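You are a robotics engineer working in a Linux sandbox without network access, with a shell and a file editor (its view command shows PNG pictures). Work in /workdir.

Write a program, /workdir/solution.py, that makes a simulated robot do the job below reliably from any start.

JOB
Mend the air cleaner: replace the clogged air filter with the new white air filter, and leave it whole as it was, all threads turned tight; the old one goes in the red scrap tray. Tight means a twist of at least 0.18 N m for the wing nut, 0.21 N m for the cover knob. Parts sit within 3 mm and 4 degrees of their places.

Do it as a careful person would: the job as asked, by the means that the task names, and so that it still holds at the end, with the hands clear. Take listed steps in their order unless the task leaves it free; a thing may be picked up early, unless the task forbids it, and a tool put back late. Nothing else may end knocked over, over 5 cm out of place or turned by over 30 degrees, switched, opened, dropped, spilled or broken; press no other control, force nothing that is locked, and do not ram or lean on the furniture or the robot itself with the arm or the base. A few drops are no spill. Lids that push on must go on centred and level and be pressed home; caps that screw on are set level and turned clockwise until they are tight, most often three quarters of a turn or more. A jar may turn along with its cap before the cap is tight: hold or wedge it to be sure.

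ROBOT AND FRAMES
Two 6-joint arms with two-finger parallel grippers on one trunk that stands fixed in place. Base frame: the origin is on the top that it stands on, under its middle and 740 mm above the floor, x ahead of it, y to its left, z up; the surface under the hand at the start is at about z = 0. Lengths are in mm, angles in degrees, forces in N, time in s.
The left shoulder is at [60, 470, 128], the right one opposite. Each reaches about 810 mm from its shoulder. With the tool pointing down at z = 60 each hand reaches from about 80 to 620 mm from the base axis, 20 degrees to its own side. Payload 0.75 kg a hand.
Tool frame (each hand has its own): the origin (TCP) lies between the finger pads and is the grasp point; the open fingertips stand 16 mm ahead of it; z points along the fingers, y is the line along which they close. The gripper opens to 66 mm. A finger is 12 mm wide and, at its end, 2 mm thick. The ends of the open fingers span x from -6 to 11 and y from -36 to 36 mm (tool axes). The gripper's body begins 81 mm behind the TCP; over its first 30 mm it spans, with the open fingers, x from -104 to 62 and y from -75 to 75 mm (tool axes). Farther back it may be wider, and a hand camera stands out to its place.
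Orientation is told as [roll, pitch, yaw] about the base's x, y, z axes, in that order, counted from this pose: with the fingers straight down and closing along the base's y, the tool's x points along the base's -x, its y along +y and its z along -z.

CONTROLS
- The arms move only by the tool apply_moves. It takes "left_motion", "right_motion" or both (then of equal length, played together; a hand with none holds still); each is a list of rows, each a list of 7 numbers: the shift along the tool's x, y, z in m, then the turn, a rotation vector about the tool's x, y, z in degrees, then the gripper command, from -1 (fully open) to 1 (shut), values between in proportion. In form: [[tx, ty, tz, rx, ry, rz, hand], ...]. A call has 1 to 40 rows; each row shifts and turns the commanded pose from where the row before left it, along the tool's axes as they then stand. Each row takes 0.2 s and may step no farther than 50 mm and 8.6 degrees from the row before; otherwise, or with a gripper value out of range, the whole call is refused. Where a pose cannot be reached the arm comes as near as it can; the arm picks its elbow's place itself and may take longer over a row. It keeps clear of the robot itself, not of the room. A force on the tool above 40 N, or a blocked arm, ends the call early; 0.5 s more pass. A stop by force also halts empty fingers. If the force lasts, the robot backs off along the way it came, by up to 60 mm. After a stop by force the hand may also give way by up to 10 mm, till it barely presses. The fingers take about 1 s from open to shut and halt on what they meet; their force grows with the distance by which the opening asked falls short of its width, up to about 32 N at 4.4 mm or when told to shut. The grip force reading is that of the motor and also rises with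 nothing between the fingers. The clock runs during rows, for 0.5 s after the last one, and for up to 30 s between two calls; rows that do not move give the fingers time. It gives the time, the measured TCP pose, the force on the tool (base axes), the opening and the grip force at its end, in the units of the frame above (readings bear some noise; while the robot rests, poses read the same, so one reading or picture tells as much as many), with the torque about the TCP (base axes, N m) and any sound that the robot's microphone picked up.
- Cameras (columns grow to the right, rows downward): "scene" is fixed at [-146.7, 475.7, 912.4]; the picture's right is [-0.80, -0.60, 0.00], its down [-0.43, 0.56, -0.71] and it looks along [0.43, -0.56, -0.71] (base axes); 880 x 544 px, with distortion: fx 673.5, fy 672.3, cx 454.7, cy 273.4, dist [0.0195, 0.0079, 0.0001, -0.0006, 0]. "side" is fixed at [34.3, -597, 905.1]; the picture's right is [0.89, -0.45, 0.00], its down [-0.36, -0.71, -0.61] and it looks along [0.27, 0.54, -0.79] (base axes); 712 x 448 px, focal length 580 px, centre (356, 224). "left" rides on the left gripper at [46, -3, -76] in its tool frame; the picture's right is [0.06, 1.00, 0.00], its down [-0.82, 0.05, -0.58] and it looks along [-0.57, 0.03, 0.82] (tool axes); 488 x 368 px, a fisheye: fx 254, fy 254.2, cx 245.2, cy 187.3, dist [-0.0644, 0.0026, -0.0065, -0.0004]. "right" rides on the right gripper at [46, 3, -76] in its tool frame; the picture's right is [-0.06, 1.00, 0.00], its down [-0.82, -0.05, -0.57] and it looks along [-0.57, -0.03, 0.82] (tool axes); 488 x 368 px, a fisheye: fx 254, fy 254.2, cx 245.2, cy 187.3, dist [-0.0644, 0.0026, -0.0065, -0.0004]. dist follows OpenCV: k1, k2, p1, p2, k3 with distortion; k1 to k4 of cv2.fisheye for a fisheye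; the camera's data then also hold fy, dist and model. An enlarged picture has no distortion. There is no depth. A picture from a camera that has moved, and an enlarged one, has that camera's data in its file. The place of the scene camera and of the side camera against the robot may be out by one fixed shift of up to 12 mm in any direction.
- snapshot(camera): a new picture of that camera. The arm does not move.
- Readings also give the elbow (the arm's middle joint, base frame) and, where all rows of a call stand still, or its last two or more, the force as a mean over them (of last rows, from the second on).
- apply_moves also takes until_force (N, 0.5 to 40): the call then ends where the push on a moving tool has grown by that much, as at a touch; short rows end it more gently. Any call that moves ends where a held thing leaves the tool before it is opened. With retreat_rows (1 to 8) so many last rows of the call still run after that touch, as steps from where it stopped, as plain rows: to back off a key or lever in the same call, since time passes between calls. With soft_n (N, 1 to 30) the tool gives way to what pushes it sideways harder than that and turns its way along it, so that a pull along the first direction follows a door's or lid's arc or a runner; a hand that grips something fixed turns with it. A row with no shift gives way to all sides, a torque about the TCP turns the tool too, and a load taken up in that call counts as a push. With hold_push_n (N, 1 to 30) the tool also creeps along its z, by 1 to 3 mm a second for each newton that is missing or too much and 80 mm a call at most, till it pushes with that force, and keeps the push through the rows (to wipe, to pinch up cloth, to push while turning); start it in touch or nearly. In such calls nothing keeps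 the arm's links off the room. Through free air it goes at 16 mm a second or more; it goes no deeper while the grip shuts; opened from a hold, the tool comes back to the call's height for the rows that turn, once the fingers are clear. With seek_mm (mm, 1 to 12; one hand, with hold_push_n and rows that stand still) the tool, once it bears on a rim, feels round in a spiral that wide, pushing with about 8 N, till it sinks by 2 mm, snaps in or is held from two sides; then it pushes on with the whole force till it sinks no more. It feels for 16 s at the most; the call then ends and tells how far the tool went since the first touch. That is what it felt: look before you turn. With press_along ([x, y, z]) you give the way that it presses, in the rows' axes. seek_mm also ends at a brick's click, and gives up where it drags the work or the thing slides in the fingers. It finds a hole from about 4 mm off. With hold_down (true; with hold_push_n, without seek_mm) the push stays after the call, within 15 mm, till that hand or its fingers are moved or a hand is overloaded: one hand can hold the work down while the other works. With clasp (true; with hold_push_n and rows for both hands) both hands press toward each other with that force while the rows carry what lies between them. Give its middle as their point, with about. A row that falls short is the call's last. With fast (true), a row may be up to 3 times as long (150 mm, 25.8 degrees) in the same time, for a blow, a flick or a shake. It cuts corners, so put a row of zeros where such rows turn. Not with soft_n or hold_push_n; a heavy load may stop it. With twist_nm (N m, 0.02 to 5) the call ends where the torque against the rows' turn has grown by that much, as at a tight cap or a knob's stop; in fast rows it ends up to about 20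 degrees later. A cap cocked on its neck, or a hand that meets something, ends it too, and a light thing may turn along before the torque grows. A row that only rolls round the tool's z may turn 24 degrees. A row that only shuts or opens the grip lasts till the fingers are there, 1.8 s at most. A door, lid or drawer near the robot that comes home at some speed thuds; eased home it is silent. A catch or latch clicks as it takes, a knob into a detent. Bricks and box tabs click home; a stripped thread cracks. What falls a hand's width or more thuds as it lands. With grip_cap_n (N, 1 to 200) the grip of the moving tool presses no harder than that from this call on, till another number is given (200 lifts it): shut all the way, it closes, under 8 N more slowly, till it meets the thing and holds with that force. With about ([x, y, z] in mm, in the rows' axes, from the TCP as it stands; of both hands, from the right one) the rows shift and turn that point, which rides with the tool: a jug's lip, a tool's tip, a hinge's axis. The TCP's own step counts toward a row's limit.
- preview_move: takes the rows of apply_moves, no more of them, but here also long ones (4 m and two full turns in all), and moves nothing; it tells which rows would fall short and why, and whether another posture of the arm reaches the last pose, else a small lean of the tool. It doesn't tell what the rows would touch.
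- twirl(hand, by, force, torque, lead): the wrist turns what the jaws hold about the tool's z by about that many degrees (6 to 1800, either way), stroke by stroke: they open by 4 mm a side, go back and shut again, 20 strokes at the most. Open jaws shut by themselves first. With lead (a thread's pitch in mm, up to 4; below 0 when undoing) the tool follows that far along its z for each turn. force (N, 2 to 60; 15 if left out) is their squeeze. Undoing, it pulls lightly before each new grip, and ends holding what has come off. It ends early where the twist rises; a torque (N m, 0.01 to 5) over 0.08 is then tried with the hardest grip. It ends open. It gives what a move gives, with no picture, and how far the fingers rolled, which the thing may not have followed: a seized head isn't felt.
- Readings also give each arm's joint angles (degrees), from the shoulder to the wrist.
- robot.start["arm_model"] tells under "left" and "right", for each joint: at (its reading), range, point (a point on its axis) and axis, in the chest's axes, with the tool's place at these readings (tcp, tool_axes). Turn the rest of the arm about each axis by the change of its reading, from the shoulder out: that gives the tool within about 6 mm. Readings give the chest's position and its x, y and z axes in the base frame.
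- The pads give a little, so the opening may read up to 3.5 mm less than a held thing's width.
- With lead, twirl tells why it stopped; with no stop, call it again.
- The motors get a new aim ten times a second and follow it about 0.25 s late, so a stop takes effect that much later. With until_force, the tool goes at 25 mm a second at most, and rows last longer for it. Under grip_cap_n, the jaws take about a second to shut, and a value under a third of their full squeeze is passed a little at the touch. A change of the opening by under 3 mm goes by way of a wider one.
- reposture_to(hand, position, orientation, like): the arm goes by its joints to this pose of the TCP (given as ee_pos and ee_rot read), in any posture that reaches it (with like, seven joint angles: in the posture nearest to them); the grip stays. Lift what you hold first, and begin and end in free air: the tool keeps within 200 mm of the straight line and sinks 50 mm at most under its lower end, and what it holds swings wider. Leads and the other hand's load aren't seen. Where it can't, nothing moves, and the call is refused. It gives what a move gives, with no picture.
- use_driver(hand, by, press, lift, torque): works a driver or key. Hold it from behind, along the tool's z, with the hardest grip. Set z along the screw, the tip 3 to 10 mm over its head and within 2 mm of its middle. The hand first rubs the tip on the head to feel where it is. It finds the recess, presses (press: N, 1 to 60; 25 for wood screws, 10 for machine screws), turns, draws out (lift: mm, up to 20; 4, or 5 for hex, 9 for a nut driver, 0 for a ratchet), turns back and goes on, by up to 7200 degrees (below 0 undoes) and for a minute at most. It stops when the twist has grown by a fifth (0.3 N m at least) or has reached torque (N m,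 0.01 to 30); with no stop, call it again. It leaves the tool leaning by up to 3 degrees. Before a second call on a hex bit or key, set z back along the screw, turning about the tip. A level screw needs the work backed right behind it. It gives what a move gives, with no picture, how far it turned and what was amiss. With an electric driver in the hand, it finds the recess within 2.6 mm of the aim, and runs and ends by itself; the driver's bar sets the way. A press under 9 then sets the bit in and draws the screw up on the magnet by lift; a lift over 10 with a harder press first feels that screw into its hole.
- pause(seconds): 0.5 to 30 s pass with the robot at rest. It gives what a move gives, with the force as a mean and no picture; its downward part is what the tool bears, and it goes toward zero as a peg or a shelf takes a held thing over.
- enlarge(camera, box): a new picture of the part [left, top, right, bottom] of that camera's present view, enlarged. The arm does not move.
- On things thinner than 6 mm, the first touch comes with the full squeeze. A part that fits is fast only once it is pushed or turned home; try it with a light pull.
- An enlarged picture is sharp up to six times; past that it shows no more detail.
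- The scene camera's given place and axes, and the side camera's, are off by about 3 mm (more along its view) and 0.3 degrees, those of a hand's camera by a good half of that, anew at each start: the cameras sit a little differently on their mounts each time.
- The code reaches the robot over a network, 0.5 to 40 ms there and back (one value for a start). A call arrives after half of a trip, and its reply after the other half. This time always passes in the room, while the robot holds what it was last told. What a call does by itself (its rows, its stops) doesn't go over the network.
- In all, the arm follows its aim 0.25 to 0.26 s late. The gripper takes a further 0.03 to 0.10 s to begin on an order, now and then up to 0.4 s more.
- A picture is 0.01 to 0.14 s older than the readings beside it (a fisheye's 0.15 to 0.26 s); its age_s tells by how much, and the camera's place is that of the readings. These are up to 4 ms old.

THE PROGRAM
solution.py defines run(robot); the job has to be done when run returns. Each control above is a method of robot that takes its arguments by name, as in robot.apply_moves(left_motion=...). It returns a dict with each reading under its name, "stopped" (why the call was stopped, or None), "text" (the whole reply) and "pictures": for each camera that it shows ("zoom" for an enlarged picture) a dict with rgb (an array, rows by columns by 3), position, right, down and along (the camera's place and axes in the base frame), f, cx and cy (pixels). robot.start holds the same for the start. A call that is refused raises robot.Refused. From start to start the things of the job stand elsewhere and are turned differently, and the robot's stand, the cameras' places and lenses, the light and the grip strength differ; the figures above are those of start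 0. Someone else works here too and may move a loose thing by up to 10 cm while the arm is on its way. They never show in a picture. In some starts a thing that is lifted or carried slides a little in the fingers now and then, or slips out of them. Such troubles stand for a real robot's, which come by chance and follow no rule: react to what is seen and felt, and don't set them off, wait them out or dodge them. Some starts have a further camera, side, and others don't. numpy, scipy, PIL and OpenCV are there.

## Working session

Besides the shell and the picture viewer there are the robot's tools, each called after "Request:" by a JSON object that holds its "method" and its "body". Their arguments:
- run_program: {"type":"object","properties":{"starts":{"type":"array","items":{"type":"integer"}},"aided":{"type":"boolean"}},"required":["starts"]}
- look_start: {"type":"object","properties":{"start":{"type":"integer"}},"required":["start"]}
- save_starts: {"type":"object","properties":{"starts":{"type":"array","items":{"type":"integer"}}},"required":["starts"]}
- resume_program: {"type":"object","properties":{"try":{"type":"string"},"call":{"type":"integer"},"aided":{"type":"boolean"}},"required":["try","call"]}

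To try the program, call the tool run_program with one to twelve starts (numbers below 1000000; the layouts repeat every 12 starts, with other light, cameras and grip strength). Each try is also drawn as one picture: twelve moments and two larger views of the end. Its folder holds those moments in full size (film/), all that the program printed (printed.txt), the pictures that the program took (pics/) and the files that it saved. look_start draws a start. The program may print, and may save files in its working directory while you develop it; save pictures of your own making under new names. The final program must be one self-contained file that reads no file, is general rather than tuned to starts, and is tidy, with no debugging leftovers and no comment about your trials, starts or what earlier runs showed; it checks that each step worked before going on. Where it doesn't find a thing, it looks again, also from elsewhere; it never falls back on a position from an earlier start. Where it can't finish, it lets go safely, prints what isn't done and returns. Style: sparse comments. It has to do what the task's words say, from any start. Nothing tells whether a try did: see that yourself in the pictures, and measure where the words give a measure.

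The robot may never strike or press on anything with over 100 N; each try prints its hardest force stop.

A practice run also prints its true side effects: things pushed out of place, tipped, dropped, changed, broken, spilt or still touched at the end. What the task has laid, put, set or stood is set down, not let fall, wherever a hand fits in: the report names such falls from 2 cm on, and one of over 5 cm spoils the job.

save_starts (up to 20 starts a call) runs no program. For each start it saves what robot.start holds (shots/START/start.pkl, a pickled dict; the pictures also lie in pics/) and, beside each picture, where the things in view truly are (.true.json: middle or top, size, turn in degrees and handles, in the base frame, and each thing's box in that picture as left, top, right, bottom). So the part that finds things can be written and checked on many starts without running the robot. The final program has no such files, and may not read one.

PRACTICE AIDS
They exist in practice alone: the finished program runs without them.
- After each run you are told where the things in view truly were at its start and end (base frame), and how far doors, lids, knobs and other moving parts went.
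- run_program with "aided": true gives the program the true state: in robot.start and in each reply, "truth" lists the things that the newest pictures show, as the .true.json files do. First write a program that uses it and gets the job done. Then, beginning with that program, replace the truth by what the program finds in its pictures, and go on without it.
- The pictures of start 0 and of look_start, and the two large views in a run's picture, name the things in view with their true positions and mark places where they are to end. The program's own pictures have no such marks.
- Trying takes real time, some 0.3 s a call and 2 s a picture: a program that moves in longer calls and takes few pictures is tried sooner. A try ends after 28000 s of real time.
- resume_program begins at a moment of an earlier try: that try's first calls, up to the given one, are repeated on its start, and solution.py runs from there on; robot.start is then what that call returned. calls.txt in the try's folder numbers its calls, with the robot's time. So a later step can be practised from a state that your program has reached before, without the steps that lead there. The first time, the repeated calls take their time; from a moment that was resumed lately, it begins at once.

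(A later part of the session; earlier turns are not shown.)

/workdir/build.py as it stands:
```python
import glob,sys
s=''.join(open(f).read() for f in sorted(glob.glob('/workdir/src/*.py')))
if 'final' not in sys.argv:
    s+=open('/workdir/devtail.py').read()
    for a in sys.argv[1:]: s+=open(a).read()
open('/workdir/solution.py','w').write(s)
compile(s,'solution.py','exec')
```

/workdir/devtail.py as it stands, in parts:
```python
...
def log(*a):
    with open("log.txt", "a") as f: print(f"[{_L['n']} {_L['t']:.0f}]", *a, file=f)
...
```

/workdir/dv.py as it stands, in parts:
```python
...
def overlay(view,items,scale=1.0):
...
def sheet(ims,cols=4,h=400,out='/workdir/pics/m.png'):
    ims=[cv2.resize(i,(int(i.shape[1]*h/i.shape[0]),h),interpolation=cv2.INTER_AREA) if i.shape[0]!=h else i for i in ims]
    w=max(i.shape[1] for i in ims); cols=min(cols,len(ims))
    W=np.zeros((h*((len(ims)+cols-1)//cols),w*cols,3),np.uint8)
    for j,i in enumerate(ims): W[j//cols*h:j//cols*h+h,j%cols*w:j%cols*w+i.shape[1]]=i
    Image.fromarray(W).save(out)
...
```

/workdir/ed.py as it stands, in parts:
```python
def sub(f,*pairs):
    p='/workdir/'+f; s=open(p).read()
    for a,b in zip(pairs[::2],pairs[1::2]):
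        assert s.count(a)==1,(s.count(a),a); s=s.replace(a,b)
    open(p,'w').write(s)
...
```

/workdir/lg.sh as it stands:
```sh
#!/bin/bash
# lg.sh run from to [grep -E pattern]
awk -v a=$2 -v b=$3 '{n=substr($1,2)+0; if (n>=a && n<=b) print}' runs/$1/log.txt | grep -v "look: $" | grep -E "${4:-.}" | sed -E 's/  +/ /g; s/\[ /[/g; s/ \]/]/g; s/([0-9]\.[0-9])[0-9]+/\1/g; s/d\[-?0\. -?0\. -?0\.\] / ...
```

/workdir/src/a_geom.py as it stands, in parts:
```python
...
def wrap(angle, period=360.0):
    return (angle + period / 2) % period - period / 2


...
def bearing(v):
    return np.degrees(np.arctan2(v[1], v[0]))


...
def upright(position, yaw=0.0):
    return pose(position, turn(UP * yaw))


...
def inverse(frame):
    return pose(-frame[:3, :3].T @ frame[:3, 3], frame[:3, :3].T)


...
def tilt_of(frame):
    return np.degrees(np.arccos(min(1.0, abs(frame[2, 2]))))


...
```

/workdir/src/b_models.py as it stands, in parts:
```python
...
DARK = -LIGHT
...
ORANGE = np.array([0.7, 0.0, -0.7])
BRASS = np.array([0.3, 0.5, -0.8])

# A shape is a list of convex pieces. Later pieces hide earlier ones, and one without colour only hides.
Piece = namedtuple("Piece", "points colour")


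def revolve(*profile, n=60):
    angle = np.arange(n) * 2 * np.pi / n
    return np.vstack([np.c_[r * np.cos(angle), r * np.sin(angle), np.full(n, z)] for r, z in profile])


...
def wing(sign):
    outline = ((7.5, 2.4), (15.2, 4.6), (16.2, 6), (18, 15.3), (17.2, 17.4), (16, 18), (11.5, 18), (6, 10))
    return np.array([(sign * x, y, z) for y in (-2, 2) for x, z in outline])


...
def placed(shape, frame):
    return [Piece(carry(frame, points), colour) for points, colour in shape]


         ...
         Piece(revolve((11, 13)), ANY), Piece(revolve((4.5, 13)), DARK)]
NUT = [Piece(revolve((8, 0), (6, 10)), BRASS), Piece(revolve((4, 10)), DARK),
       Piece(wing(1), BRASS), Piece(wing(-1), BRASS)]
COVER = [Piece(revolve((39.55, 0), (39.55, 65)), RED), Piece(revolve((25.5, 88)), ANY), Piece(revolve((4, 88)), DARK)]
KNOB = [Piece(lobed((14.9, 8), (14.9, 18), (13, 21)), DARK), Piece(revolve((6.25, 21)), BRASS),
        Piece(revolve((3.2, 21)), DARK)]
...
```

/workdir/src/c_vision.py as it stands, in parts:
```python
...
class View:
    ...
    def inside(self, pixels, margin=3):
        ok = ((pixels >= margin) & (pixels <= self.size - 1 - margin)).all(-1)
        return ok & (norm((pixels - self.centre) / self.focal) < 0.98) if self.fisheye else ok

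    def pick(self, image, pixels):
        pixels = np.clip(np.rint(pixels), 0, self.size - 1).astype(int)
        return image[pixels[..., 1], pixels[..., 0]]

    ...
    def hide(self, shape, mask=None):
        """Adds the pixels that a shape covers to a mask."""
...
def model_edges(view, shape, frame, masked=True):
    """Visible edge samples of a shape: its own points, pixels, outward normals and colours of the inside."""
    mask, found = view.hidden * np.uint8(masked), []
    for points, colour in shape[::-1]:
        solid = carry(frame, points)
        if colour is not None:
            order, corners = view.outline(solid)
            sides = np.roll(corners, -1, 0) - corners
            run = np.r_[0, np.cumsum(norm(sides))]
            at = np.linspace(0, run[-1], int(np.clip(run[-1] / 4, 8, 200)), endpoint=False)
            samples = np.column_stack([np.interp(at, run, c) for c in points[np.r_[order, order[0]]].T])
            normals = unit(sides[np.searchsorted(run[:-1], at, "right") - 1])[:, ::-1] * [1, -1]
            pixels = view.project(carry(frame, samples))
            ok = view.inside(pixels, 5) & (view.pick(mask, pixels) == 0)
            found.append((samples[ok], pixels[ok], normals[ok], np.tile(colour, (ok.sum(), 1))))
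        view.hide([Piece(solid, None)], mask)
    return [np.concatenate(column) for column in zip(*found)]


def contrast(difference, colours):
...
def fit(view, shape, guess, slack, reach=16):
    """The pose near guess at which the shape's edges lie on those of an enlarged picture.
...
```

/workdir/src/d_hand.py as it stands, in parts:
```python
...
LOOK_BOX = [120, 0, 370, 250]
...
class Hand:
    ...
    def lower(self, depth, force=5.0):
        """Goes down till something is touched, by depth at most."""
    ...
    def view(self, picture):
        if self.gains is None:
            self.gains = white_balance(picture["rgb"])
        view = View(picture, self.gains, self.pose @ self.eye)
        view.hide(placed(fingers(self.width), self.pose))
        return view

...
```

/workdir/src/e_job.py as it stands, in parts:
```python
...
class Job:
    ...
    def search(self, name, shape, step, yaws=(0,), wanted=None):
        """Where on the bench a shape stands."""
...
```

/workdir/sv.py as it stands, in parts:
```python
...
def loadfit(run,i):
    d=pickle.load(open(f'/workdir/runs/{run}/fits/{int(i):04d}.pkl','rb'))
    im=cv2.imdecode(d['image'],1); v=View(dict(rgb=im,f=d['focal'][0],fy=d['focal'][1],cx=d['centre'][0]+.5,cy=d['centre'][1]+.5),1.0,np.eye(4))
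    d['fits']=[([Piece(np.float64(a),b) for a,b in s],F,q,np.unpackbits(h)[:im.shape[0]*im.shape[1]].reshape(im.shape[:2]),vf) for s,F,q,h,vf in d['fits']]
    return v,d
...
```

```bash
cd /workdir && cat runs/013_start0/printed.txt; for s in 9 6 3; do echo == $s; n=$(grep -n Traceback runs/013_start$s/log.txt | head -1 | cut -d'[' -f2 | cut -d' ' -f1); W=200 ./lg.sh 013_start$s $((n-22)) $n | grep -v "File \|\^\^\|~~"; done
```

```text
<run_path>.Blocked: the right hand met something
calls 620 t 850.7 cpu 23
== 9
[591 784] r 1 p[106.4,-172.4,161.5] q6 -23.3 F[-0.5,2.4,5.6] T-0.0 w12.9 
[592 784] r 1 d[0.0 -0.0 2.] p[106.4,-172.3,161.5] q6 -23.3 F[-0.5,2.7,8.9] T0.0 w12.9 
[593 786] r 8 d[-0. 0. 0.6] r181 {'twist_nm': 0.3} p[108.3,-178.2,159.7] q6 157.7 F[-1.6,-10.1,13.6] T0.0 w12.2 
[594 788] r 1 p[108.5,-173.4,159.0] q6 158.0 F[0.1,-0.3,1.4] T0.0 w46.2 
[595 788] r 1 d[0.0 -0.0 -2.] p[108.5,-173.5,158.9] q6 158.1 F[0.4,-2.6,-1.1] T0.0 w46.2 
[597 789] observe: err [5.1 -10.3 0.6 -1.3 0.5 0.2] q84/325
[597 789] inspect: wing nut [-0.1 -0.1 135.1] tilt [0.8 0.4] yaw 125.9 q59/46 (wide) TRUE [110.0,-180.0] foot 136.0 yaw 126.0 tilt 0
[598 792] r 9 r-203 p[107.5,-174.3,159.0] q6 -43.7 F[-0.8,-3.5,-2.0] T0.0 w46.2 
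[599 794] r 5 d[0.4 0.9 5.6] p[106.5,-172.4,156.2] q6 -44.3 F[0.3,0.7,2.5] T-0.0 w46.2 
[599 794] approach: miss [-0.4 -0.6 -0.7 -0.3 -0. -0.0] lag [1.9 -2.3 -2.3 -0.5 1.2 -0.0]
[600 795] r 1 p[105.8,-172.9,155.0] q6 -44.3 F[-1.0,-1.8,1.7] T-0.0 w14.0 
[601 795] r 1 d[0.0 0. 2.] p[105.8,-172.9,155.0] q6 -44.3 F[-0.4,-1.8,6.0] T-0.0 w14.0 
[602 801] r 26 d[0. 0. 0.7] r203 {'twist_nm': 0.3} p[108.1,-177.3,154.2] q6 157.7 F[0.0,-10.1,11.5] T0.0 w14.0 
[603 802] r 1 p[107.7,-174.7,153.0] q6 157.9 F[0.5,-1.2,1.8] T0.0 w45.8 
[604 803] r 1 d[0.0 -0.0 -2.] p[107.7,-174.7,153.0] q6 157.9 F[-0.6,-2.4,-1.0] T0.0 w45.8 
[606 804] observe: err [5.2 -10.2 0.5 -1.2 0.4 0.2] q87/343
[606 804] inspect: wing nut [-0.2 0.2 137.0] tilt [2.1 -0.9] yaw -76.1 q48/30 (wide) TRUE [110.0,-180.0] foot 135.0 yaw -76.0 tilt 0
[607 806] r 8 r-181 p[107.2,-174.8,152.9] q6 -22.1 F[1.2,-1.8,-1.0] T0.0 w45.8 
[608 808] r 5 d[0.3 -0.1 -1.9] p[106.1,-173.7,157.0] q6 -22.2 F[-0.5,3.1,2.5] T-0.0 w45.8 
[609 809] r 5 d[-0.6 -0.7 -0.4] p[107.2,-172.7,159.0] q6 -22.3 F[-0.2,1.0,2.8] T-0.0 w45.8 
[610 811] r 5 d[0.0 0.5 1.5] p[106.5,-173.0,157.2] q6 -22.6 F[0.5,0.8,3.0] T-0.0 w45.8 
[610 811] approach: miss [0.1 0.1 0.2 0.0 -0.0 -0.4] lag [2.1 -1.4 -3.1 -0.4 0.9 -0.1]
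[611 812] r 1 p[106.8,-173.1,156.7] q6 -22.6 F[0.7,1.4,4.0] T-0.0 w13.6 
[612 813] r 1 d[0.0 -0.0 2.] p[106.8,-173.1,156.7] q6 -22.6 F[0.4,0.0,10.5] T0.0 w13.6 
[613 817] r 23 d[-0. 0. 0.6] r181 {'twist_nm': 0.3} p[109.9,-174.2,156.6] q6 62.4 F[-0.6,1.2,3.6] T-0.0 w12.9 STOP12 the torque grew by the amount asked
[613 817] Traceback (most recent call last):
== 6
[461 629] l 5 d[0.3 -0.1 1.0] p[258.6,15.8,203.0] q6 103.6 F[2.8,-6.1,1.6] T0.0 w20.8 
[461 629] approach: miss [0.0 0.1 -0.6 0.2 -0. 0.1] lag [-1.8 -1.9 -0.2 -0.2 0.3 0.6]
[463 630] look: in hand [-3.0 -2.3 20.7] tilt [-0.5 -0.9] yaw 41.1 q81/132 TRUE [260.0,20.0] foot 179.0 yaw 85.0 tilt 0
[463 630] observe: err [9.2 10.5 -2.2 1.6 1.7 4.9] q94/211 held [-0.2 0.0 179.9] tilt [0.0 0.1] yaw -179.3
[464 633] l 15 d[0.9 2.3 69.4] {'until_force': 5.0} p[257.7,15.6,154.0] q6 103.9 F[3.8,-9.6,2.2] T0.0 w20.8 STOP10 the force on the tool changed by as much as was asked
[465 635] l 6 d[0.2 0.7 20.5] {'until_force': 5.0} p[257.2,15.0,145.5] q6 104.3 F[-1.4,5.1,-4.8] T0.0 w20.8 STOP5 the force on the tool changed by as much as was asked
[466 636] l 4 d[0.1 0.4 12.0] {'until_force': 5.0} p[257.2,15.1,145.4] q6 104.3 F[-1.1,2.9,-4.0] T0.0 w20.8 STOP2 the force on the tool changed by as much as was asked
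[466 636] lower: True z 143.2 foot 122.4
[467 636] l 1 p[257.2,15.4,145.5] q6 104.3 F[1.1,-1.2,0.6] T0.0 w40.0 
[468 638] l 2 d[3.2 -1.8 -49.3] r-3 p[255.5,15.7,188.5] q6 107.1 F[-1.0,2.3,-2.3] T-0.0 w40.0 
[470 639] observe: err [9.2 11.0 -2.5 1.5 1.7 5.0] q89/200
[470 639] inspect: filter plate [-0.5 0.6 122.3] tilt [0.3 0.5] yaw -179.3 q91/135 TRUE [260.0,21.0] foot 122.0 yaw 86.0 tilt 0
[470 639] > pick_up left wing nut
[470 639] > sight left wing nut
[471 640] l 2 d[-1.3 -0.3 -53.8] p[253.9,19.2,250.7] q6 107.2 F[-3.8,10.1,-4.9] T-0.0 w65.9 
[472 641] l 5 r104 p[254.1,17.0,250.4] q6 3.2 F[-0.7,-0.3,1.0] T0.0 w65.9 
[473 643] l 8 d[260.7 -81.5 -11.0] r16 p[89.6,236.1,245.9] q6 4.4 F[-0.6,-4.4,1.3] T-0.0 w65.9 
[474 645] l 6 d[8. -3.0 183.8] p[92.0,235.8,67.2] q6 5.1 F[-0.3,-0.9,3.1] T0.0 w65.9 
[476 646] spot: wing nut [103.5 243.2 -12.9] tilt [-1.4 4.8] yaw -75.5 q74/50 (wide) TRUE [98.0,251.0] foot 0.0 yaw 106.0 tilt 0
[477 648] l 6 d[-0.8 1.2 34.8] p[97.2,231.4,31.8] q6 5.3 F[0.2,-1.5,3.7] T0.0 w45.9 
[478 650] l 5 d[1.1 -2.7 1.8] p[94.9,231.7,31.5] q6 4.3 F[0.5,0.8,2.8] T0.0 w45.9 
[479 651] l 5 d[0.7 -0.6 1.6] p[92.8,231.6,28.4] q6 5.8 F[-0.2,0.3,3.0] T0.0 w45.9 
[480 653] l 5 d[0.1 1.5 -1.3] p[94.9,233.0,31.0] q6 5.0 F[0.1,-0.8,4.0] T0.0 w45.9 
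[480 653] approach: miss [-0.6 -0.9 -1.2 -0.0 0.1 0.0] lag [-4.7 -1.2 -4.0 0.6 0.8 0.4]
[481 654] l 6 d[2.1 -0.3 20.1] {'until_force': 8} p[94.6,231.9,21.7] q6 4.9 F[0.0,-0.6,3.1] T0.0 w45.9 STOP5 the force on the tool changed by as much as was asked
[482 655] l 4 d[1.1 -0.1 10.8] {'until_force': 8} p[94.6,231.7,21.7] q6 4.3 F[0.8,0.7,1.6] T-0.0 w45.9 STOP3 the force on the tool changed by as much as was asked
[482 655] lower: True z 19.1
[483 656] l 4 d[-3.2 0.5 -29.8] p[94.7,234.9,47.3] q6 4.4 F[0.7,-0.5,-4.0] T-0.0 w45.9 
[483 656] Traceback (most recent call last):
== 3
[631 857] l 5 d[-0.7 0.9 -3.6] p[166.4,24.1,157.4] q6 25.5 F[1.4,-4.2,2.9] T0.0 w46.4 
[632 859] l 5 d[1.2 -0.3 -0.2] p[166.0,25.3,152.4] q6 25.5 F[2.0,-6.6,2.8] T-0.0 w46.4 
[633 860] l 5 d[0.3 -0.7 -5.2] p[165.2,23.5,157.0] q6 25.1 F[1.6,-8.3,2.2] T-0.0 w46.4 
[634 862] l 5 d[0.9 0.9 -0.6] p[166.1,25.6,155.3] q6 24.8 F[2.6,-9.8,2.3] T-0.0 w46.4 
[634 862] approach: miss [-0.7 -0.8 2.4 -0.3 -0.1 0.2] lag [-0.4 -2.6 5.3 0.7 0.9 0.7]
[635 863] l 1 p[165.0,25.4,154.4] q6 25.3 F[2.0,-9.6,-0.3] T0.0 w14.4 
[636 864] l 1 d[-0.1 0. 2.] p[165.0,25.5,154.4] q6 25.4 F[3.0,-9.2,4.3] T0.0 w14.4 
[637 866] l 8 d[-0. -0. 0.6] r184 {'twist_nm': 0.3} p[163.6,27.7,153.8] q6 -158.0 F[1.2,-0.7,2.1] T-0.0 w14.4 
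[638 867] l 1 p[163.7,27.6,153.9] q6 -158.3 F[-0.6,-0.4,-0.1] T-0.0 w46.4 
[639 868] l 1 d[-0.1 0.0 -2.] p[163.7,27.5,154.1] q6 -158.3 F[0.2,1.5,-1.6] T-0.0 w46.4 
[641 869] observe: err [-5.7 -7. 2. -1.2 -0.7 -3.9] q74/308
[641 869] inspect: wing nut [0.3 -0.4 137.1] tilt [-2.0 -3.8] yaw -62.8 q48/34 (wide) TRUE [160.0,20.0] foot 138.0 yaw 121.0 tilt 0
[642 871] l 8 r-177 p[163.8,26.9,154.7] q6 17.6 F[-1.7,4.1,-2.2] T-0.0 w46.4 
[643 873] l 5 d[-0.2 -1.2 -1.5] p[164.7,25.0,159.9] q6 18.0 F[1.3,-6.6,2.3] T-0.0 w46.4 
[644 874] l 5 d[-0.8 0.1 3.6] p[163.9,24.5,158.1] q6 17.7 F[1.1,-4.9,2.0] T0.0 w46.4 
[645 876] l 5 d[-0.7 1.1 1.8] p[165.0,25.4,159.8] q6 18.1 F[0.7,-1.6,3.5] T0.0 w46.4 
[646 877] l 5 d[-1.0 -0.2 3.5] p[164.2,23.3,156.5] q6 17.7 F[0.8,-3.1,3.1] T-0.0 w46.4 
[646 877] approach: miss [0.9 1.3 -0.3 0.0 -0.0 0.1] lag [2.5 -2.2 -4.2 2.1 1.0 0.3]
[647 878] l 1 p[165.6,23.3,155.6] q6 17.7 F[1.4,-1.8,5.3] T-0.0 w14.0 
[648 879] l 1 d[-0.1 -0. 2.] p[165.6,23.3,155.6] q6 17.7 F[1.2,-4.6,11.2] T0.0 w14.0 
[649 884] l 23 d[0. -0. 0.6] r176 {'twist_nm': 0.3} p[162.9,28.4,155.0] q6 -158.1 F[-2.7,13.1,5.9] T0.0 w13.7 
[650 885] l 1 p[163.9,23.9,152.3] q6 -158.2 F[0.1,3.2,0.7] T-0.0 w45.7 
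[651 886] l 1 d[-0.1 -0.0 -2.] p[163.9,24.0,151.8] q6 -158.2 F[-2.7,8.1,-2.2] T-0.0 w45.7 
[653 887] observe: err [-5.7 -6.7 2.1 -1.2 -0.7 -3.9] q76/307
[653 887] Traceback (most recent call last):
```

View /workdir/runs/013_start0/film.png

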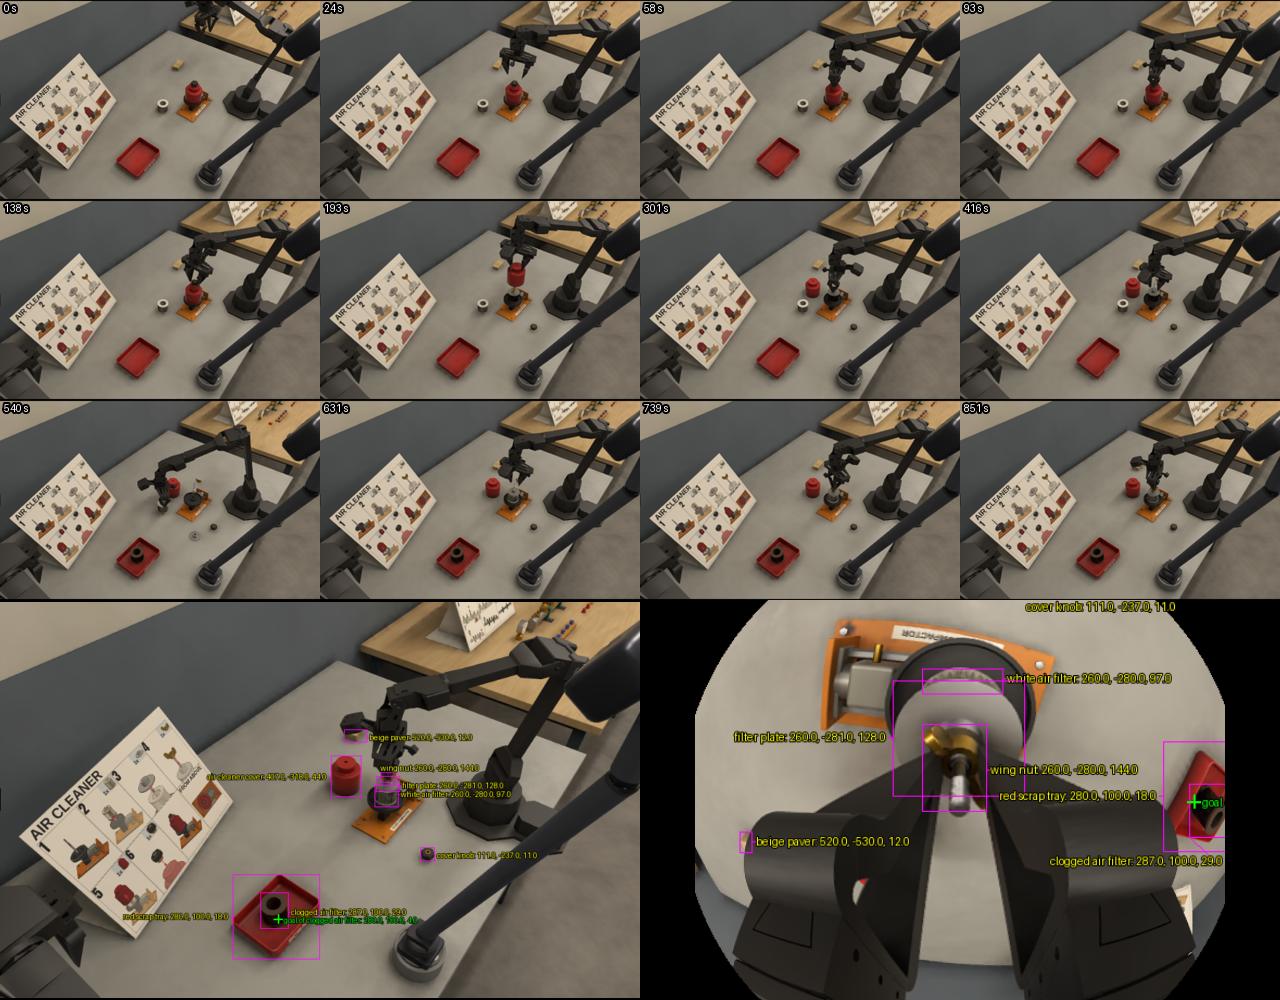

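```bash
cd /workdir && python3 sv.py h480 c4 z 013_start3 641 653 013_start0 588 597 615 013_start9 597 606 013_start6 476
```

```text
(no output)
```

View /workdir/pics/m.png

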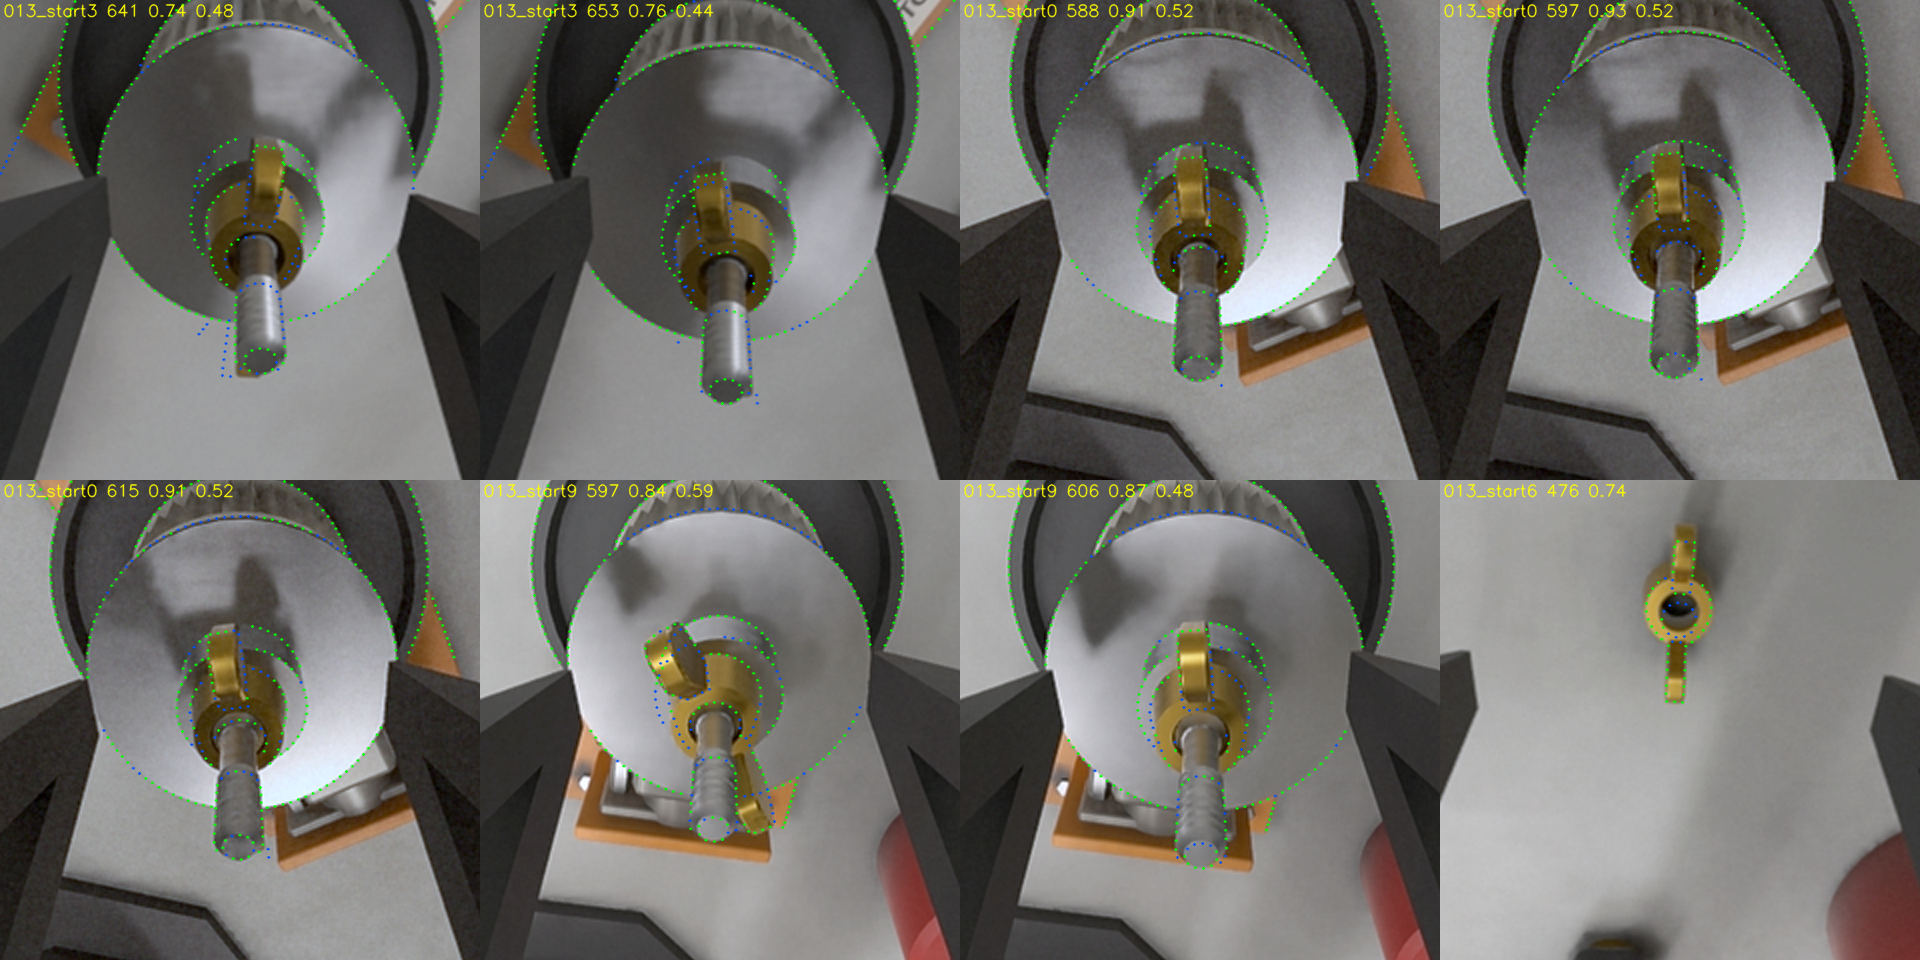

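```bash
cd /workdir && cat > ex_t.py <<'EOF'

def experiment(robot):
    def go(rows, **k):
        r = robot.apply_moves(right_motion=rows, **k)
        snd = [l for l in r["text"].split("\n") if "sound" in l.lower() or "crack" in l.lower()]
        log("   X", r["right_joint angles"][-1], r["right_ft_torque"], r["right_force"], r["right_gripper_width"], r["stopped"], snd)
        return r
    go([[0, 0, 0, 0, 0, 7, 1]] * 4)
    for k in range(40):
        r = go([[0, 0, 0, 0, 0, 3, 1], [0, 0, 0, 0, 0, 0, 1]])
        if k == 0: log(r["text"])
        if abs(r["right_ft_torque"][2]) > 0.75: break
    go([[0, 0, 0, 0, 0, -5, 1]] * 2)
    go([[0, 0, 0, 0, 0, 0, -0.4]])
    r = robot.enlarge(camera="right", box=LOOK_BOX)
    log([t for t in r["truth"] if t["name"] == "wing nut"])
EOF
python3 build.py ex_t.py
```

```text
(no output)
```

Request:
{"method": "resume_program", "body": {"try": "013_start0", "call": 619, "aided": true}}

```text
start 0: the program ran to its end; ended at 866 s after 20 calls; force stops 0; side effects: none; picture: runs/014_start0/film.png
truly, at the start (base frame, mm): white air filter middle [373.0, -188.0, 25.0], turned 41.0 degrees; air cleaner cover middle [260.0, -280.0, 116.0], turned -90.0 degrees; cover knob middle [260.0, -280.0, 170.0], turned -90.0 degrees; red scrap tray top [280.0, 100.0, 4.0], turned -90.0 degrees; beige paver middle [520.0, -530.0, 12.0], turned -82.0 degrees
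truly, at the end (base frame, mm): white air filter middle [260.0, -280.0, 97.0], turned 82.0 degrees; filter plate middle [260.0, -281.0, 128.0], turned -103.0 degrees; air cleaner cover middle [407.0, -318.0, 44.0], turned -166.0 degrees; wing nut middle [260.0, -280.0, 144.0], turned -147.0 degrees; cover knob middle [111.0, -237.0, 11.0], turned 16.0 degrees; clogged air filter middle [287.0, 100.0, 29.0], turned -28.0 degrees; red scrap tray top [280.0, 100.0, 4.0], turned -90.0 degrees; beige paver middle [520.0, -530.0, 12.0], turned -82.0 degrees; red scrap tray middle [280.0, 100.0, 18.0], turned -90.0 degrees
calls 20 t 866.3 cpu 0
```

```bash
cd /workdir; grep -v " rows d" runs/014_start0/log.txt | cut -c1-420
```

```text
[1 849]    X -0.4 [-0.18, 0.08, 0.16] [2.1, 0.7, 7.7] 12.5 None []
[2 850]    X 3.2 [0.03, 0.08, 0.15] [1.3, 0.2, 6.4] 12.5 None []
[2 850] t: 849.9
left_ee_pos: [298.7, 470.0, 328.8]
left_ee_rot: [-0.1, 0.8, -0.1]
left_force: [0.5, -0.6, -0.3]
left_ft_torque: [-0.02, 0.0, 0.01]
left_gripper_width: 65.9
left_grasp_force: 0.0
left_joint angles: [0.0, -19.1, 0.0, 90.2, 0.1, 109.8, -0.1]
left_elbow: [18.0, 470.1, 430.9]
right_ee_pos: [260.7, -276.3, 157.4]
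right_ee_rot: [0.6, -1.3, 40.2]
right_force: [1.3, 0.2, 6.4]
right_ft_torque: [0.03, 0.08, 0.15]
right_gripper_width: 12.5
right_grasp_force: 31.8
right_joint angles: [43.6, -14.1, 0.0, 118.9, 0.5, 74.0, 3.2]
right_elbow: [49.1, -481.0, 433.1]
right joints allow a turn about the tool's z of: [170.0, -180.0]
chest position: [0.1, -0.1, 127.8]
chest axes: [[1.0, 0.0, 0.0001], [0.0, 1.0, -0.0001], [-0.0001, 0.0001, 1.0]]
[3 851]    X 5.5 [-0.07, 0.1, 0.21] [1.8, -1.1, 8.7] 12.5 None []
[4 852]    X 8.3 [-0.08, 0.06, 0.22] [2.4, -1.2, 7.7] 12.5 None []
[5 853]    X 11.3 [-0.08, 0.06, 0.21] [1.2, -0.8, 7.5] 12.5 None []
[6 854]    X 14.2 [-0.13, 0.05, 0.27] [1.5, -0.5, 8.2] 12.5 None []
[7 854]    X 16.9 [0.0, -0.03, 0.32] [1.3, -1.6, 8.0] 12.9 None []
[8 855]    X 19.5 [-0.03, 0.0, 0.34] [2.3, -1.6, 8.6] 12.9 None []
[9 856]    X 22.6 [-0.07, 0.02, 0.36] [1.3, -1.5, 8.0] 12.9 None []
[10 857]    X 25.3 [-0.04, -0.06, 0.35] [1.9, -1.6, 8.7] 12.9 None []
[11 858]    X 28.1 [0.03, -0.1, 0.46] [0.7, -2.1, 8.6] 13.3 None []
[12 859]    X 30.7 [-0.09, -0.02, 0.48] [0.6, -1.9, 7.9] 13.3 None []
[13 860]    X 33.8 [0.04, -0.1, 0.52] [1.3, -3.0, 8.9] 13.3 None []
[14 861]    X 36.1 [0.1, -0.18, 0.57] [-0.4, -4.6, 7.1] 13.3 None []
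[15 862]    X 39.0 [0.06, -0.1, 0.58] [-0.6, -4.6, 7.3] 13.3 None []
[16 862]    X 41.6 [0.02, -0.03, 0.66] [-0.7, -4.4, 8.4] 13.3 None []
[17 864]    X 43.9 [-0.17, -0.17, 0.79] [-0.6, -4.6, 9.4] 13.3 None []
[18 864]    X 39.6 [-0.26, 0.11, 0.01] [0.8, -1.2, 11.2] 12.9 None []
[19 866]    X 39.3 [-0.12, 0.15, -0.02] [1.6, 1.4, 1.1] 45.6 None []
[20 866] [{'name': 'wing nut', 'centre': [260.0, -280.0, 144.0], 'size': [36.0, 16.0, 18.0], 'yaw': -147.0, 'tilt': 0, 'foot_top_z': [135.0, 153.0]}]
```

```bash
cd /workdir && cat ed.py dv.py | head -70; cp -r src src_013
```

```text
def sub(f,*pairs):
    p='/workdir/'+f; s=open(p).read()
    for a,b in zip(pairs[::2],pairs[1::2]):
        assert s.count(a)==1,(s.count(a),a); s=s.replace(a,b)
    open(p,'w').write(s)
def between(f,a,b,new):
    p='/workdir/'+f; s=open(p).read(); i=s.index(a); j=s.index(b,i+1) if b else len(s); open(p,'w').write(s[:i]+new+s[j:])
import glob,json,pickle,sys,time
_src=''.join(open(f).read() for f in sorted(glob.glob('/workdir/src/*.py')))
exec(_src)
from PIL import Image
from lib import loadpic, rpy2R
np.set_printoptions(precision=2,suppress=True,linewidth=170)
def overlay(view,items,scale=1.0):
    hidden=view.hidden
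    im=(255*(np.clip(view.image,0,255)/255)**.75).astype(np.uint8); im[hidden>0,2]=120
    im=cv2.resize(im,None,fx=scale,fy=scale,interpolation=cv2.INTER_CUBIC)
    for shape,frame in items:
        p,px,n,c=model_edges(view,shape,frame)
        if not len(p): continue
        o,s=nearest_edges(view,px,n,c,3)
        for u,oo,ss in zip(px,o,s):
            cv2.circle(im,tuple(int(x) for x in ((u+.5)*scale-.5)*8),7,(0,255,0) if abs(oo)<1 and ss>1.5 else (0,80,255),-1,cv2.LINE_AA,3)
    return im
def sheet(ims,cols=4,h=400,out='/workdir/pics/m.png'):
    ims=[cv2.resize(i,(int(i.shape[1]*h/i.shape[0]),h),interpolation=cv2.INTER_AREA) if i.shape[0]!=h else i for i in ims]
    w=max(i.shape[1] for i in ims); cols=min(cols,len(ims))
    W=np.zeros((h*((len(ims)+cols-1)//cols),w*cols,3),np.uint8)
    for j,i in enumerate(ims): W[j//cols*h:j//cols*h+h,j%cols*w:j%cols*w+i.shape[1]]=i
    Image.fromarray(W).save(out)
def vload(f,g):
    p=loadpic(f); return View(p,g,camera_pose(p))
def show(F): return f'{F[:3,3]} {turn_vector(F[:3,:3])}'
```

```bash
cd /workdir && W=190 ./lg.sh 013_start3 0 330 "^\[[0-9]+ [0-9]+\] +(>|[a-z_]+:)" | grep -v "approach\|observe" | head -120
```

```text
[2 0] search: air cleaner [158.4 19.4 -0.] tilt [0. 0.] yaw -179.8 q52/198
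[2 0] > find new filter
[4 0] search: new filter [311.6 64.4 -0.] tilt [0. 0.] yaw 4.1 q54/131
[4 0] > find scrap tray
[6 0] search: scrap tray [227.5 229.3 0.] tilt [0. 0.] yaw 143.0 q61/118
[26 26] calibrate: eye shifts [[-0.9,2.9,-1.3],[-0.9,2.9,-1.2],[-0.9,2.9,-1.3]] err [-5.7 -6.5 1.6 -1.4 -0.5 -3.8]
[26 26] > take_off cover knob
[32 35] inspect: cover knob [0.1 0.4 159.8] tilt [-0.2 -1.8] yaw 29.2 q85/93 TRUE [160.0,20.0] foot 160.0 yaw -90.0 tilt 0
[32 35] > undo left cover knob 7.5
[38 45] lower: False z 181.4
[43 51] inspect: cover knob [0.0 -0.9 161.0] tilt [-0.7 0.2] yaw -42.2 q67/91 TRUE [160.0,20.0] foot 161.0 yaw -164.0 tilt 0
[53 67] inspect: cover knob [-0.1 -1.0 161.6] tilt [-0.4 0.1] yaw -103.4 q75/100 TRUE [160.0,20.0] foot 162.0 yaw 136.0 tilt 0
[60 78] inspect: cover knob [-0.3 -0.9 162.5] tilt [-0.3 0.] yaw -163.3 q74/98 TRUE [160.0,20.0] foot 162.0 yaw 76.0 tilt 0
[70 94] inspect: cover knob [-0.2 -0.8 163.5] tilt [-0.2 -0.2] yaw 136.9 q70/97 TRUE [160.0,20.0] foot 163.0 yaw 17.0 tilt 0
[80 110] inspect: cover knob [-0.3 -1.3 163.9] tilt [-0.3 0.4] yaw 76.5 q75/98 TRUE [160.0,20.0] foot 164.0 yaw -43.0 tilt 0
[90 127] inspect: cover knob [-0.3 -1.2 164.8] tilt [-0.1 0.4] yaw 16.7 q81/108 TRUE [160.0,20.0] foot 165.0 yaw -104.0 tilt 0
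[96 137] inspect: cover knob [-0.3 -1.2 165.5] tilt [-0.3 0.2] yaw -42.5 q80/107 TRUE [160.0,20.0] foot 166.0 yaw -163.0 tilt 0
[104 150] inspect: cover knob [-0.1 -0.8 166.0] tilt [-0.0 0.3] yaw -103.7 q77/106 TRUE [160.0,20.0] foot 166.0 yaw 136.0 tilt 0
[111 161] inspect: cover knob [0.0 -1.5 165.7] tilt [-0.2 0.7] yaw -162.8 q81/108 TRUE [160.0,20.0] foot 166.0 yaw 77.0 tilt 0
[117 171] inspect: cover knob [-0.3 -1.1 165.6] tilt [-0.2 0.5] yaw 137.2 q81/108 TRUE [160.0,20.0] foot 166.0 yaw 17.0 tilt 0
[124 180] look: in hand [0.8 -1.7 21.4] tilt [-1.2 1.8] yaw 119.8 q89/89 TRUE [160.0,21.0] foot 173.0 yaw 17.0 tilt 1
[125 181] > park left
[125 181] free_place: [410. 120. 0.]
[125 181] > set_down left 
[131 189] look: in hand [0.6 -1.5 21.8] tilt [-0.6 1.4] yaw 120.0 q87/86 TRUE [414.0,120.0] foot 45.0 yaw 90.0 tilt 2
[136 197] lower: True z 22.7 foot 0.9
[138 200] > take_off cover
[144 207] inspect: cover [-0.1 -0.1 72.3] tilt [0.0 0.3] yaw 0.7 q84/194 TRUE [160.0,20.0] foot 72.0 yaw -90.0 tilt 0
[149 215] lower: False z 163.1
[153 218] look: in hand [0.1 1.7 90.3] tilt [0.0 0.5] yaw -88.1 q90/201 TRUE [159.0,21.0] foot 76.0 yaw -90.0 tilt 0
[154 221] > park left
[154 221] free_place: [280. 450. 0.]
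[154 221] > set_down left 
[160 230] look: in hand [-0.4 3.5 89.7] tilt [1.1 -3.1] yaw -86.5 q71/163 TRUE [288.0,456.0] foot 39.0 yaw -74.0 tilt 1
[164 237] lower: True z 90.4 foot 0.7
[166 239] > take_off wing nut
[172 247] inspect: wing nut [-0.4 0.1 134.4] tilt [1.5 -0.7] yaw -89.7 q60/32 (wide) TRUE [160.0,20.0] foot 135.0 yaw -90.0 tilt 0
[172 247] > undo left wing nut 6.5
[179 256] lower: False z 155.4
[184 262] inspect: wing nut [0.1 -0.3 134.9] tilt [-1.3 0.4] yaw -129.8 q67/54 (wide) TRUE [160.0,20.0] foot 135.0 yaw 50.0 tilt 0
[194 276] inspect: wing nut [-0.0 -0.0 137.6] tilt [-0.3 -3.0] yaw -104.1 q53/32 (wide) TRUE [160.0,20.0] foot 136.0 yaw -104.0 tilt 0
[204 291] inspect: wing nut [0.0 -0.2 137.1] tilt [-1.2 3.0] yaw 76.6 q61/39 (wide) TRUE [160.0,20.0] foot 137.0 yaw 77.0 tilt 0
[210 299] inspect: wing nut [0.2 0.4 139.3] tilt [-1.5 -3.8] yaw -102.5 q46/28 (wide) TRUE [160.0,20.0] foot 137.0 yaw -102.0 tilt 0
[218 310] inspect: wing nut [0. -0.5 137.4] tilt [-0.2 3.0] yaw 76.0 q61/40 TRUE [160.0,20.0] foot 138.0 yaw 76.0 tilt 0
[228 324] inspect: wing nut [0.0 0.3 140.3] tilt [-0.3 -4.2] yaw -103.0 q54/33 (wide) TRUE [160.0,20.0] foot 139.0 yaw -103.0 tilt 0
[238 338] inspect: wing nut [-0.0 -0.6 138.6] tilt [0.6 2.7] yaw 77.9 q58/40 (wide) TRUE [160.0,20.0] foot 139.0 yaw 77.0 tilt 0
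[248 352] inspect: wing nut [0.1 -0.2 139.4] tilt [-0.1 0.9] yaw -103.7 q61/41 TRUE [160.0,20.0] foot 140.0 yaw -104.0 tilt 0
[257 364] inspect: wing nut [0.0 -0.3 139.8] tilt [-0.5 1.3] yaw 75.8 q64/44 TRUE [160.0,20.0] foot 141.0 yaw 76.0 tilt 0
[267 378] inspect: wing nut [0.0 -0.4 140.2] tilt [-1.4 -2.9] yaw -103.6 q52/34 (wide) TRUE [160.0,20.0] foot 141.0 yaw -104.0 tilt 0
[277 392] inspect: wing nut [-0.0 -0.5 141.0] tilt [0.3 2.3] yaw 77.0 q60/42 TRUE [160.0,20.0] foot 142.0 yaw 76.0 tilt 0
[285 403] inspect: wing nut [0.0 -0.4 141.7] tilt [-0.5 0.7] yaw -103.4 q64/46 TRUE [160.0,20.0] foot 142.0 yaw -104.0 tilt 0
[292 412] inspect: wing nut [0.0 -0.1 141.7] tilt [-0.3 1.4] yaw 76.3 q62/45 TRUE [160.0,20.0] foot 142.0 yaw 76.0 tilt 0
[302 426] inspect: wing nut [0.0 -0.0 141.8] tilt [-0.4 1.0] yaw -102.7 q62/46 TRUE [160.0,20.0] foot 142.0 yaw -103.0 tilt 0
[308 434] inspect: wing nut [-0.0 -0.0 141.7] tilt [-0.0 1.] yaw 75.9 q62/45 TRUE [160.0,20.0] foot 142.0 yaw 75.0 tilt 0
[317 446] look: in hand [1.4 0.0 21.2] tilt [0.9 0.2] yaw -179.9 q44/39 (wide) TRUE [159.0,22.0] foot 147.0 yaw 74.0 tilt 1
[318 448] > park left
[318 448] free_place: [380. 160. 0.]
[318 448] > set_down left 
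[323 455] look: in hand [0.5 0.3 19.3] tilt [10.2 -4.0] yaw -177.7 q51/44 (wide) TRUE [383.0,159.0] foot 49.0 yaw 118.0 tilt 1
[327 461] lower: True z 20.2 foot 0.8
[329 464] > take_off filter plate
```

```bash
cd /workdir && cat > t10.py <<'EOF'
from sv import *
import re,os
def nutviews(runs):
    out=[]
    for run in runs:
        for l in open(f'runs/{run}/log.txt'):
            m=re.search(r'inspect: wing nut \[(.*?)\].* yaw (\S+) q(\d+)/\d+ view (\d+).*TRUE .* foot (\S+) yaw (\S+)',l)
            if m: out.append((run,int(m[4]),float(m[5]),float(m[6])))
    return out
if __name__=='__main__':
    V=nutviews(['013_start0','013_start3','013_start6','013_start9'])
    print(len(V))
    for run,i,z,yaw in V:
        v,d=loadfit(run,i); s,F,q,h,vf=d['fits'][-1]
        rel=wrap(bearing(F[:3,0])-bearing(vf[:3,0]),180)
        if abs(rel)<60: print(run,i,z,round(F[2,3],1),round(rel),round(q,2))
EOF
python3 t10.py
```

```text
100
013_start3 184 135.0 134.9 60 0.67
013_start6 169 135.0 134.5 -48 0.63
013_start6 179 136.0 135.0 59 0.59
```

```bash
cd /workdir && python3 - <<'EOF'
from ed import *
sub('src/c_vision.py','''            ok = view.inside(pixels, 5) & (view.pick(mask, pixels) == 0)
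''','''            ok = view.inside(pixels, 5) & (view.pick(mask, pixels) == 0)
            if colour is BRASS:
                body = np.zeros_like(mask)
                view.hide(placed([p for p in shape if p.colour is BRASS and p.points is not points], frame), body)
                ok &= view.pick(body, pixels) == 0
''')
sub('src/b_models.py','''Piece(revolve((4, 10)), DARK),
       Piece(wing(1)''','''Piece(revolve((4, 10)), -BRASS),
       Piece(wing(1)''','Piece(revolve((6.25, 21)), BRASS)','Piece(revolve((6.25, 21)), ORANGE)',
'''# A shape is a list of convex pieces. Later pieces hide earlier ones, and one without colour only hides.
''','''# A shape is a list of convex pieces. Later pieces hide earlier ones, and one without colour only hides.
# Brass pieces make one body, with no edges between them.
''')
EOF
cat > t11.py <<'EOF'
from t10 import *
V=nutviews(['013_start0','013_start3','013_start6','013_start9'])
D=[]
for run,i,z,yaw in V:
    v,d=loadfit(run,i); s,F,q,h,vf=d['fits'][-1]; v.hidden=h; v.frame=vf
    C=d['fits'][0][1]; C=vf@inverse(d['fits'][0][4])@C
    D.append((run,i,z,yaw,v,C,F))
def ev(shape,slack,dz=0,dy=0,ret=False):
    R=[];ims=[]
    for run,i,z,yaw,v,C,F in D:
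        g=upright([*C[:2,3],z+dz],bearing(F[:3,0])+dy); m=fit(v,shape,g,slack,12)
        R.append((m.frame[2,3]-z,wrap(bearing(m.frame[:3,0])-yaw,180),m.quality,tilt_of(m.frame),m.count))
        if ret: ims.append(overlay(v,[(shape,m.frame)],4)[230*4:440*4,174*4:314*4])
    R=np.array(R); print(slack,dz,dy,'dz %.2f±%.2f max %.1f  yaw ±%.1f q mean %.2f min %.2f tilt %.1f n %d'%(R[:,0].mean(),R[:,0].std(),abs(R[:,0]).max(),R[:,1].std(),R[:,2].mean(),R[:,2].min(),R[:,3].mean(),R[:,4].mean()))
    return R,ims
if __name__=='__main__':
    for slack in ((1.5,1.5,3,2,2,10),(.5,.5,3,.5,.5,10),(.3,.3,3,.2,.2,10)):
        for dz,dy in ((0,0),(2,8),(-2,-8)): ev(NUT,slack,dz,dy)
    R,ims=ev(NUT,(.5,.5,3,.5,.5,10),ret=True)
    o=np.argsort(R[:,2]); sheet([ims[k] for k in [*o[:4],*o[48:50],*o[-2:]]],4,600)
EOF
python3 t11.py
```

```text
(1.5, 1.5, 3, 2, 2, 10) 0 0 dz -0.16±0.98 max 3.1  yaw ±0.6 q mean 0.69 min 0.49 tilt 1.6 n 36
(1.5, 1.5, 3, 2, 2, 10) 2 8 dz 0.26±1.20 max 3.9  yaw ±1.9 q mean 0.66 min 0.44 tilt 2.0 n 34
(1.5, 1.5, 3, 2, 2, 10) -2 -8 dz -0.54±0.94 max 3.1  yaw ±0.6 q mean 0.69 min 0.50 tilt 1.5 n 36
(0.5, 0.5, 3, 0.5, 0.5, 10) 0 0 dz -0.12±0.87 max 2.2  yaw ±0.7 q mean 0.67 min 0.39 tilt 0.2 n 36
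(0.5, 0.5, 3, 0.5, 0.5, 10) 2 8 dz 0.13±0.94 max 2.4  yaw ±2.1 q mean 0.66 min 0.42 tilt 0.2 n 35
(0.5, 0.5, 3, 0.5, 0.5, 10) -2 -8 dz -0.28±0.84 max 2.1  yaw ±0.7 q mean 0.68 min 0.43 tilt 0.2 n 36
(0.3, 0.3, 3, 0.2, 0.2, 10) 0 0 dz -0.00±0.77 max 2.3  yaw ±0.7 q mean 0.67 min 0.43 tilt 0.0 n 35
(0.3, 0.3, 3, 0.2, 0.2, 10) 2 8 dz 0.17±0.85 max 2.5  yaw ±2.1 q mean 0.66 min 0.43 tilt 0.0 n 35
(0.3, 0.3, 3, 0.2, 0.2, 10) -2 -8 dz -0.08±0.76 max 2.4  yaw ±0.7 q mean 0.67 min 0.41 tilt 0.0 n 35
(0.5, 0.5, 3, 0.5, 0.5, 10) 0 0 dz -0.12±0.87 max 2.2  yaw ±0.7 q mean 0.67 min 0.39 tilt 0.2 n 36
```

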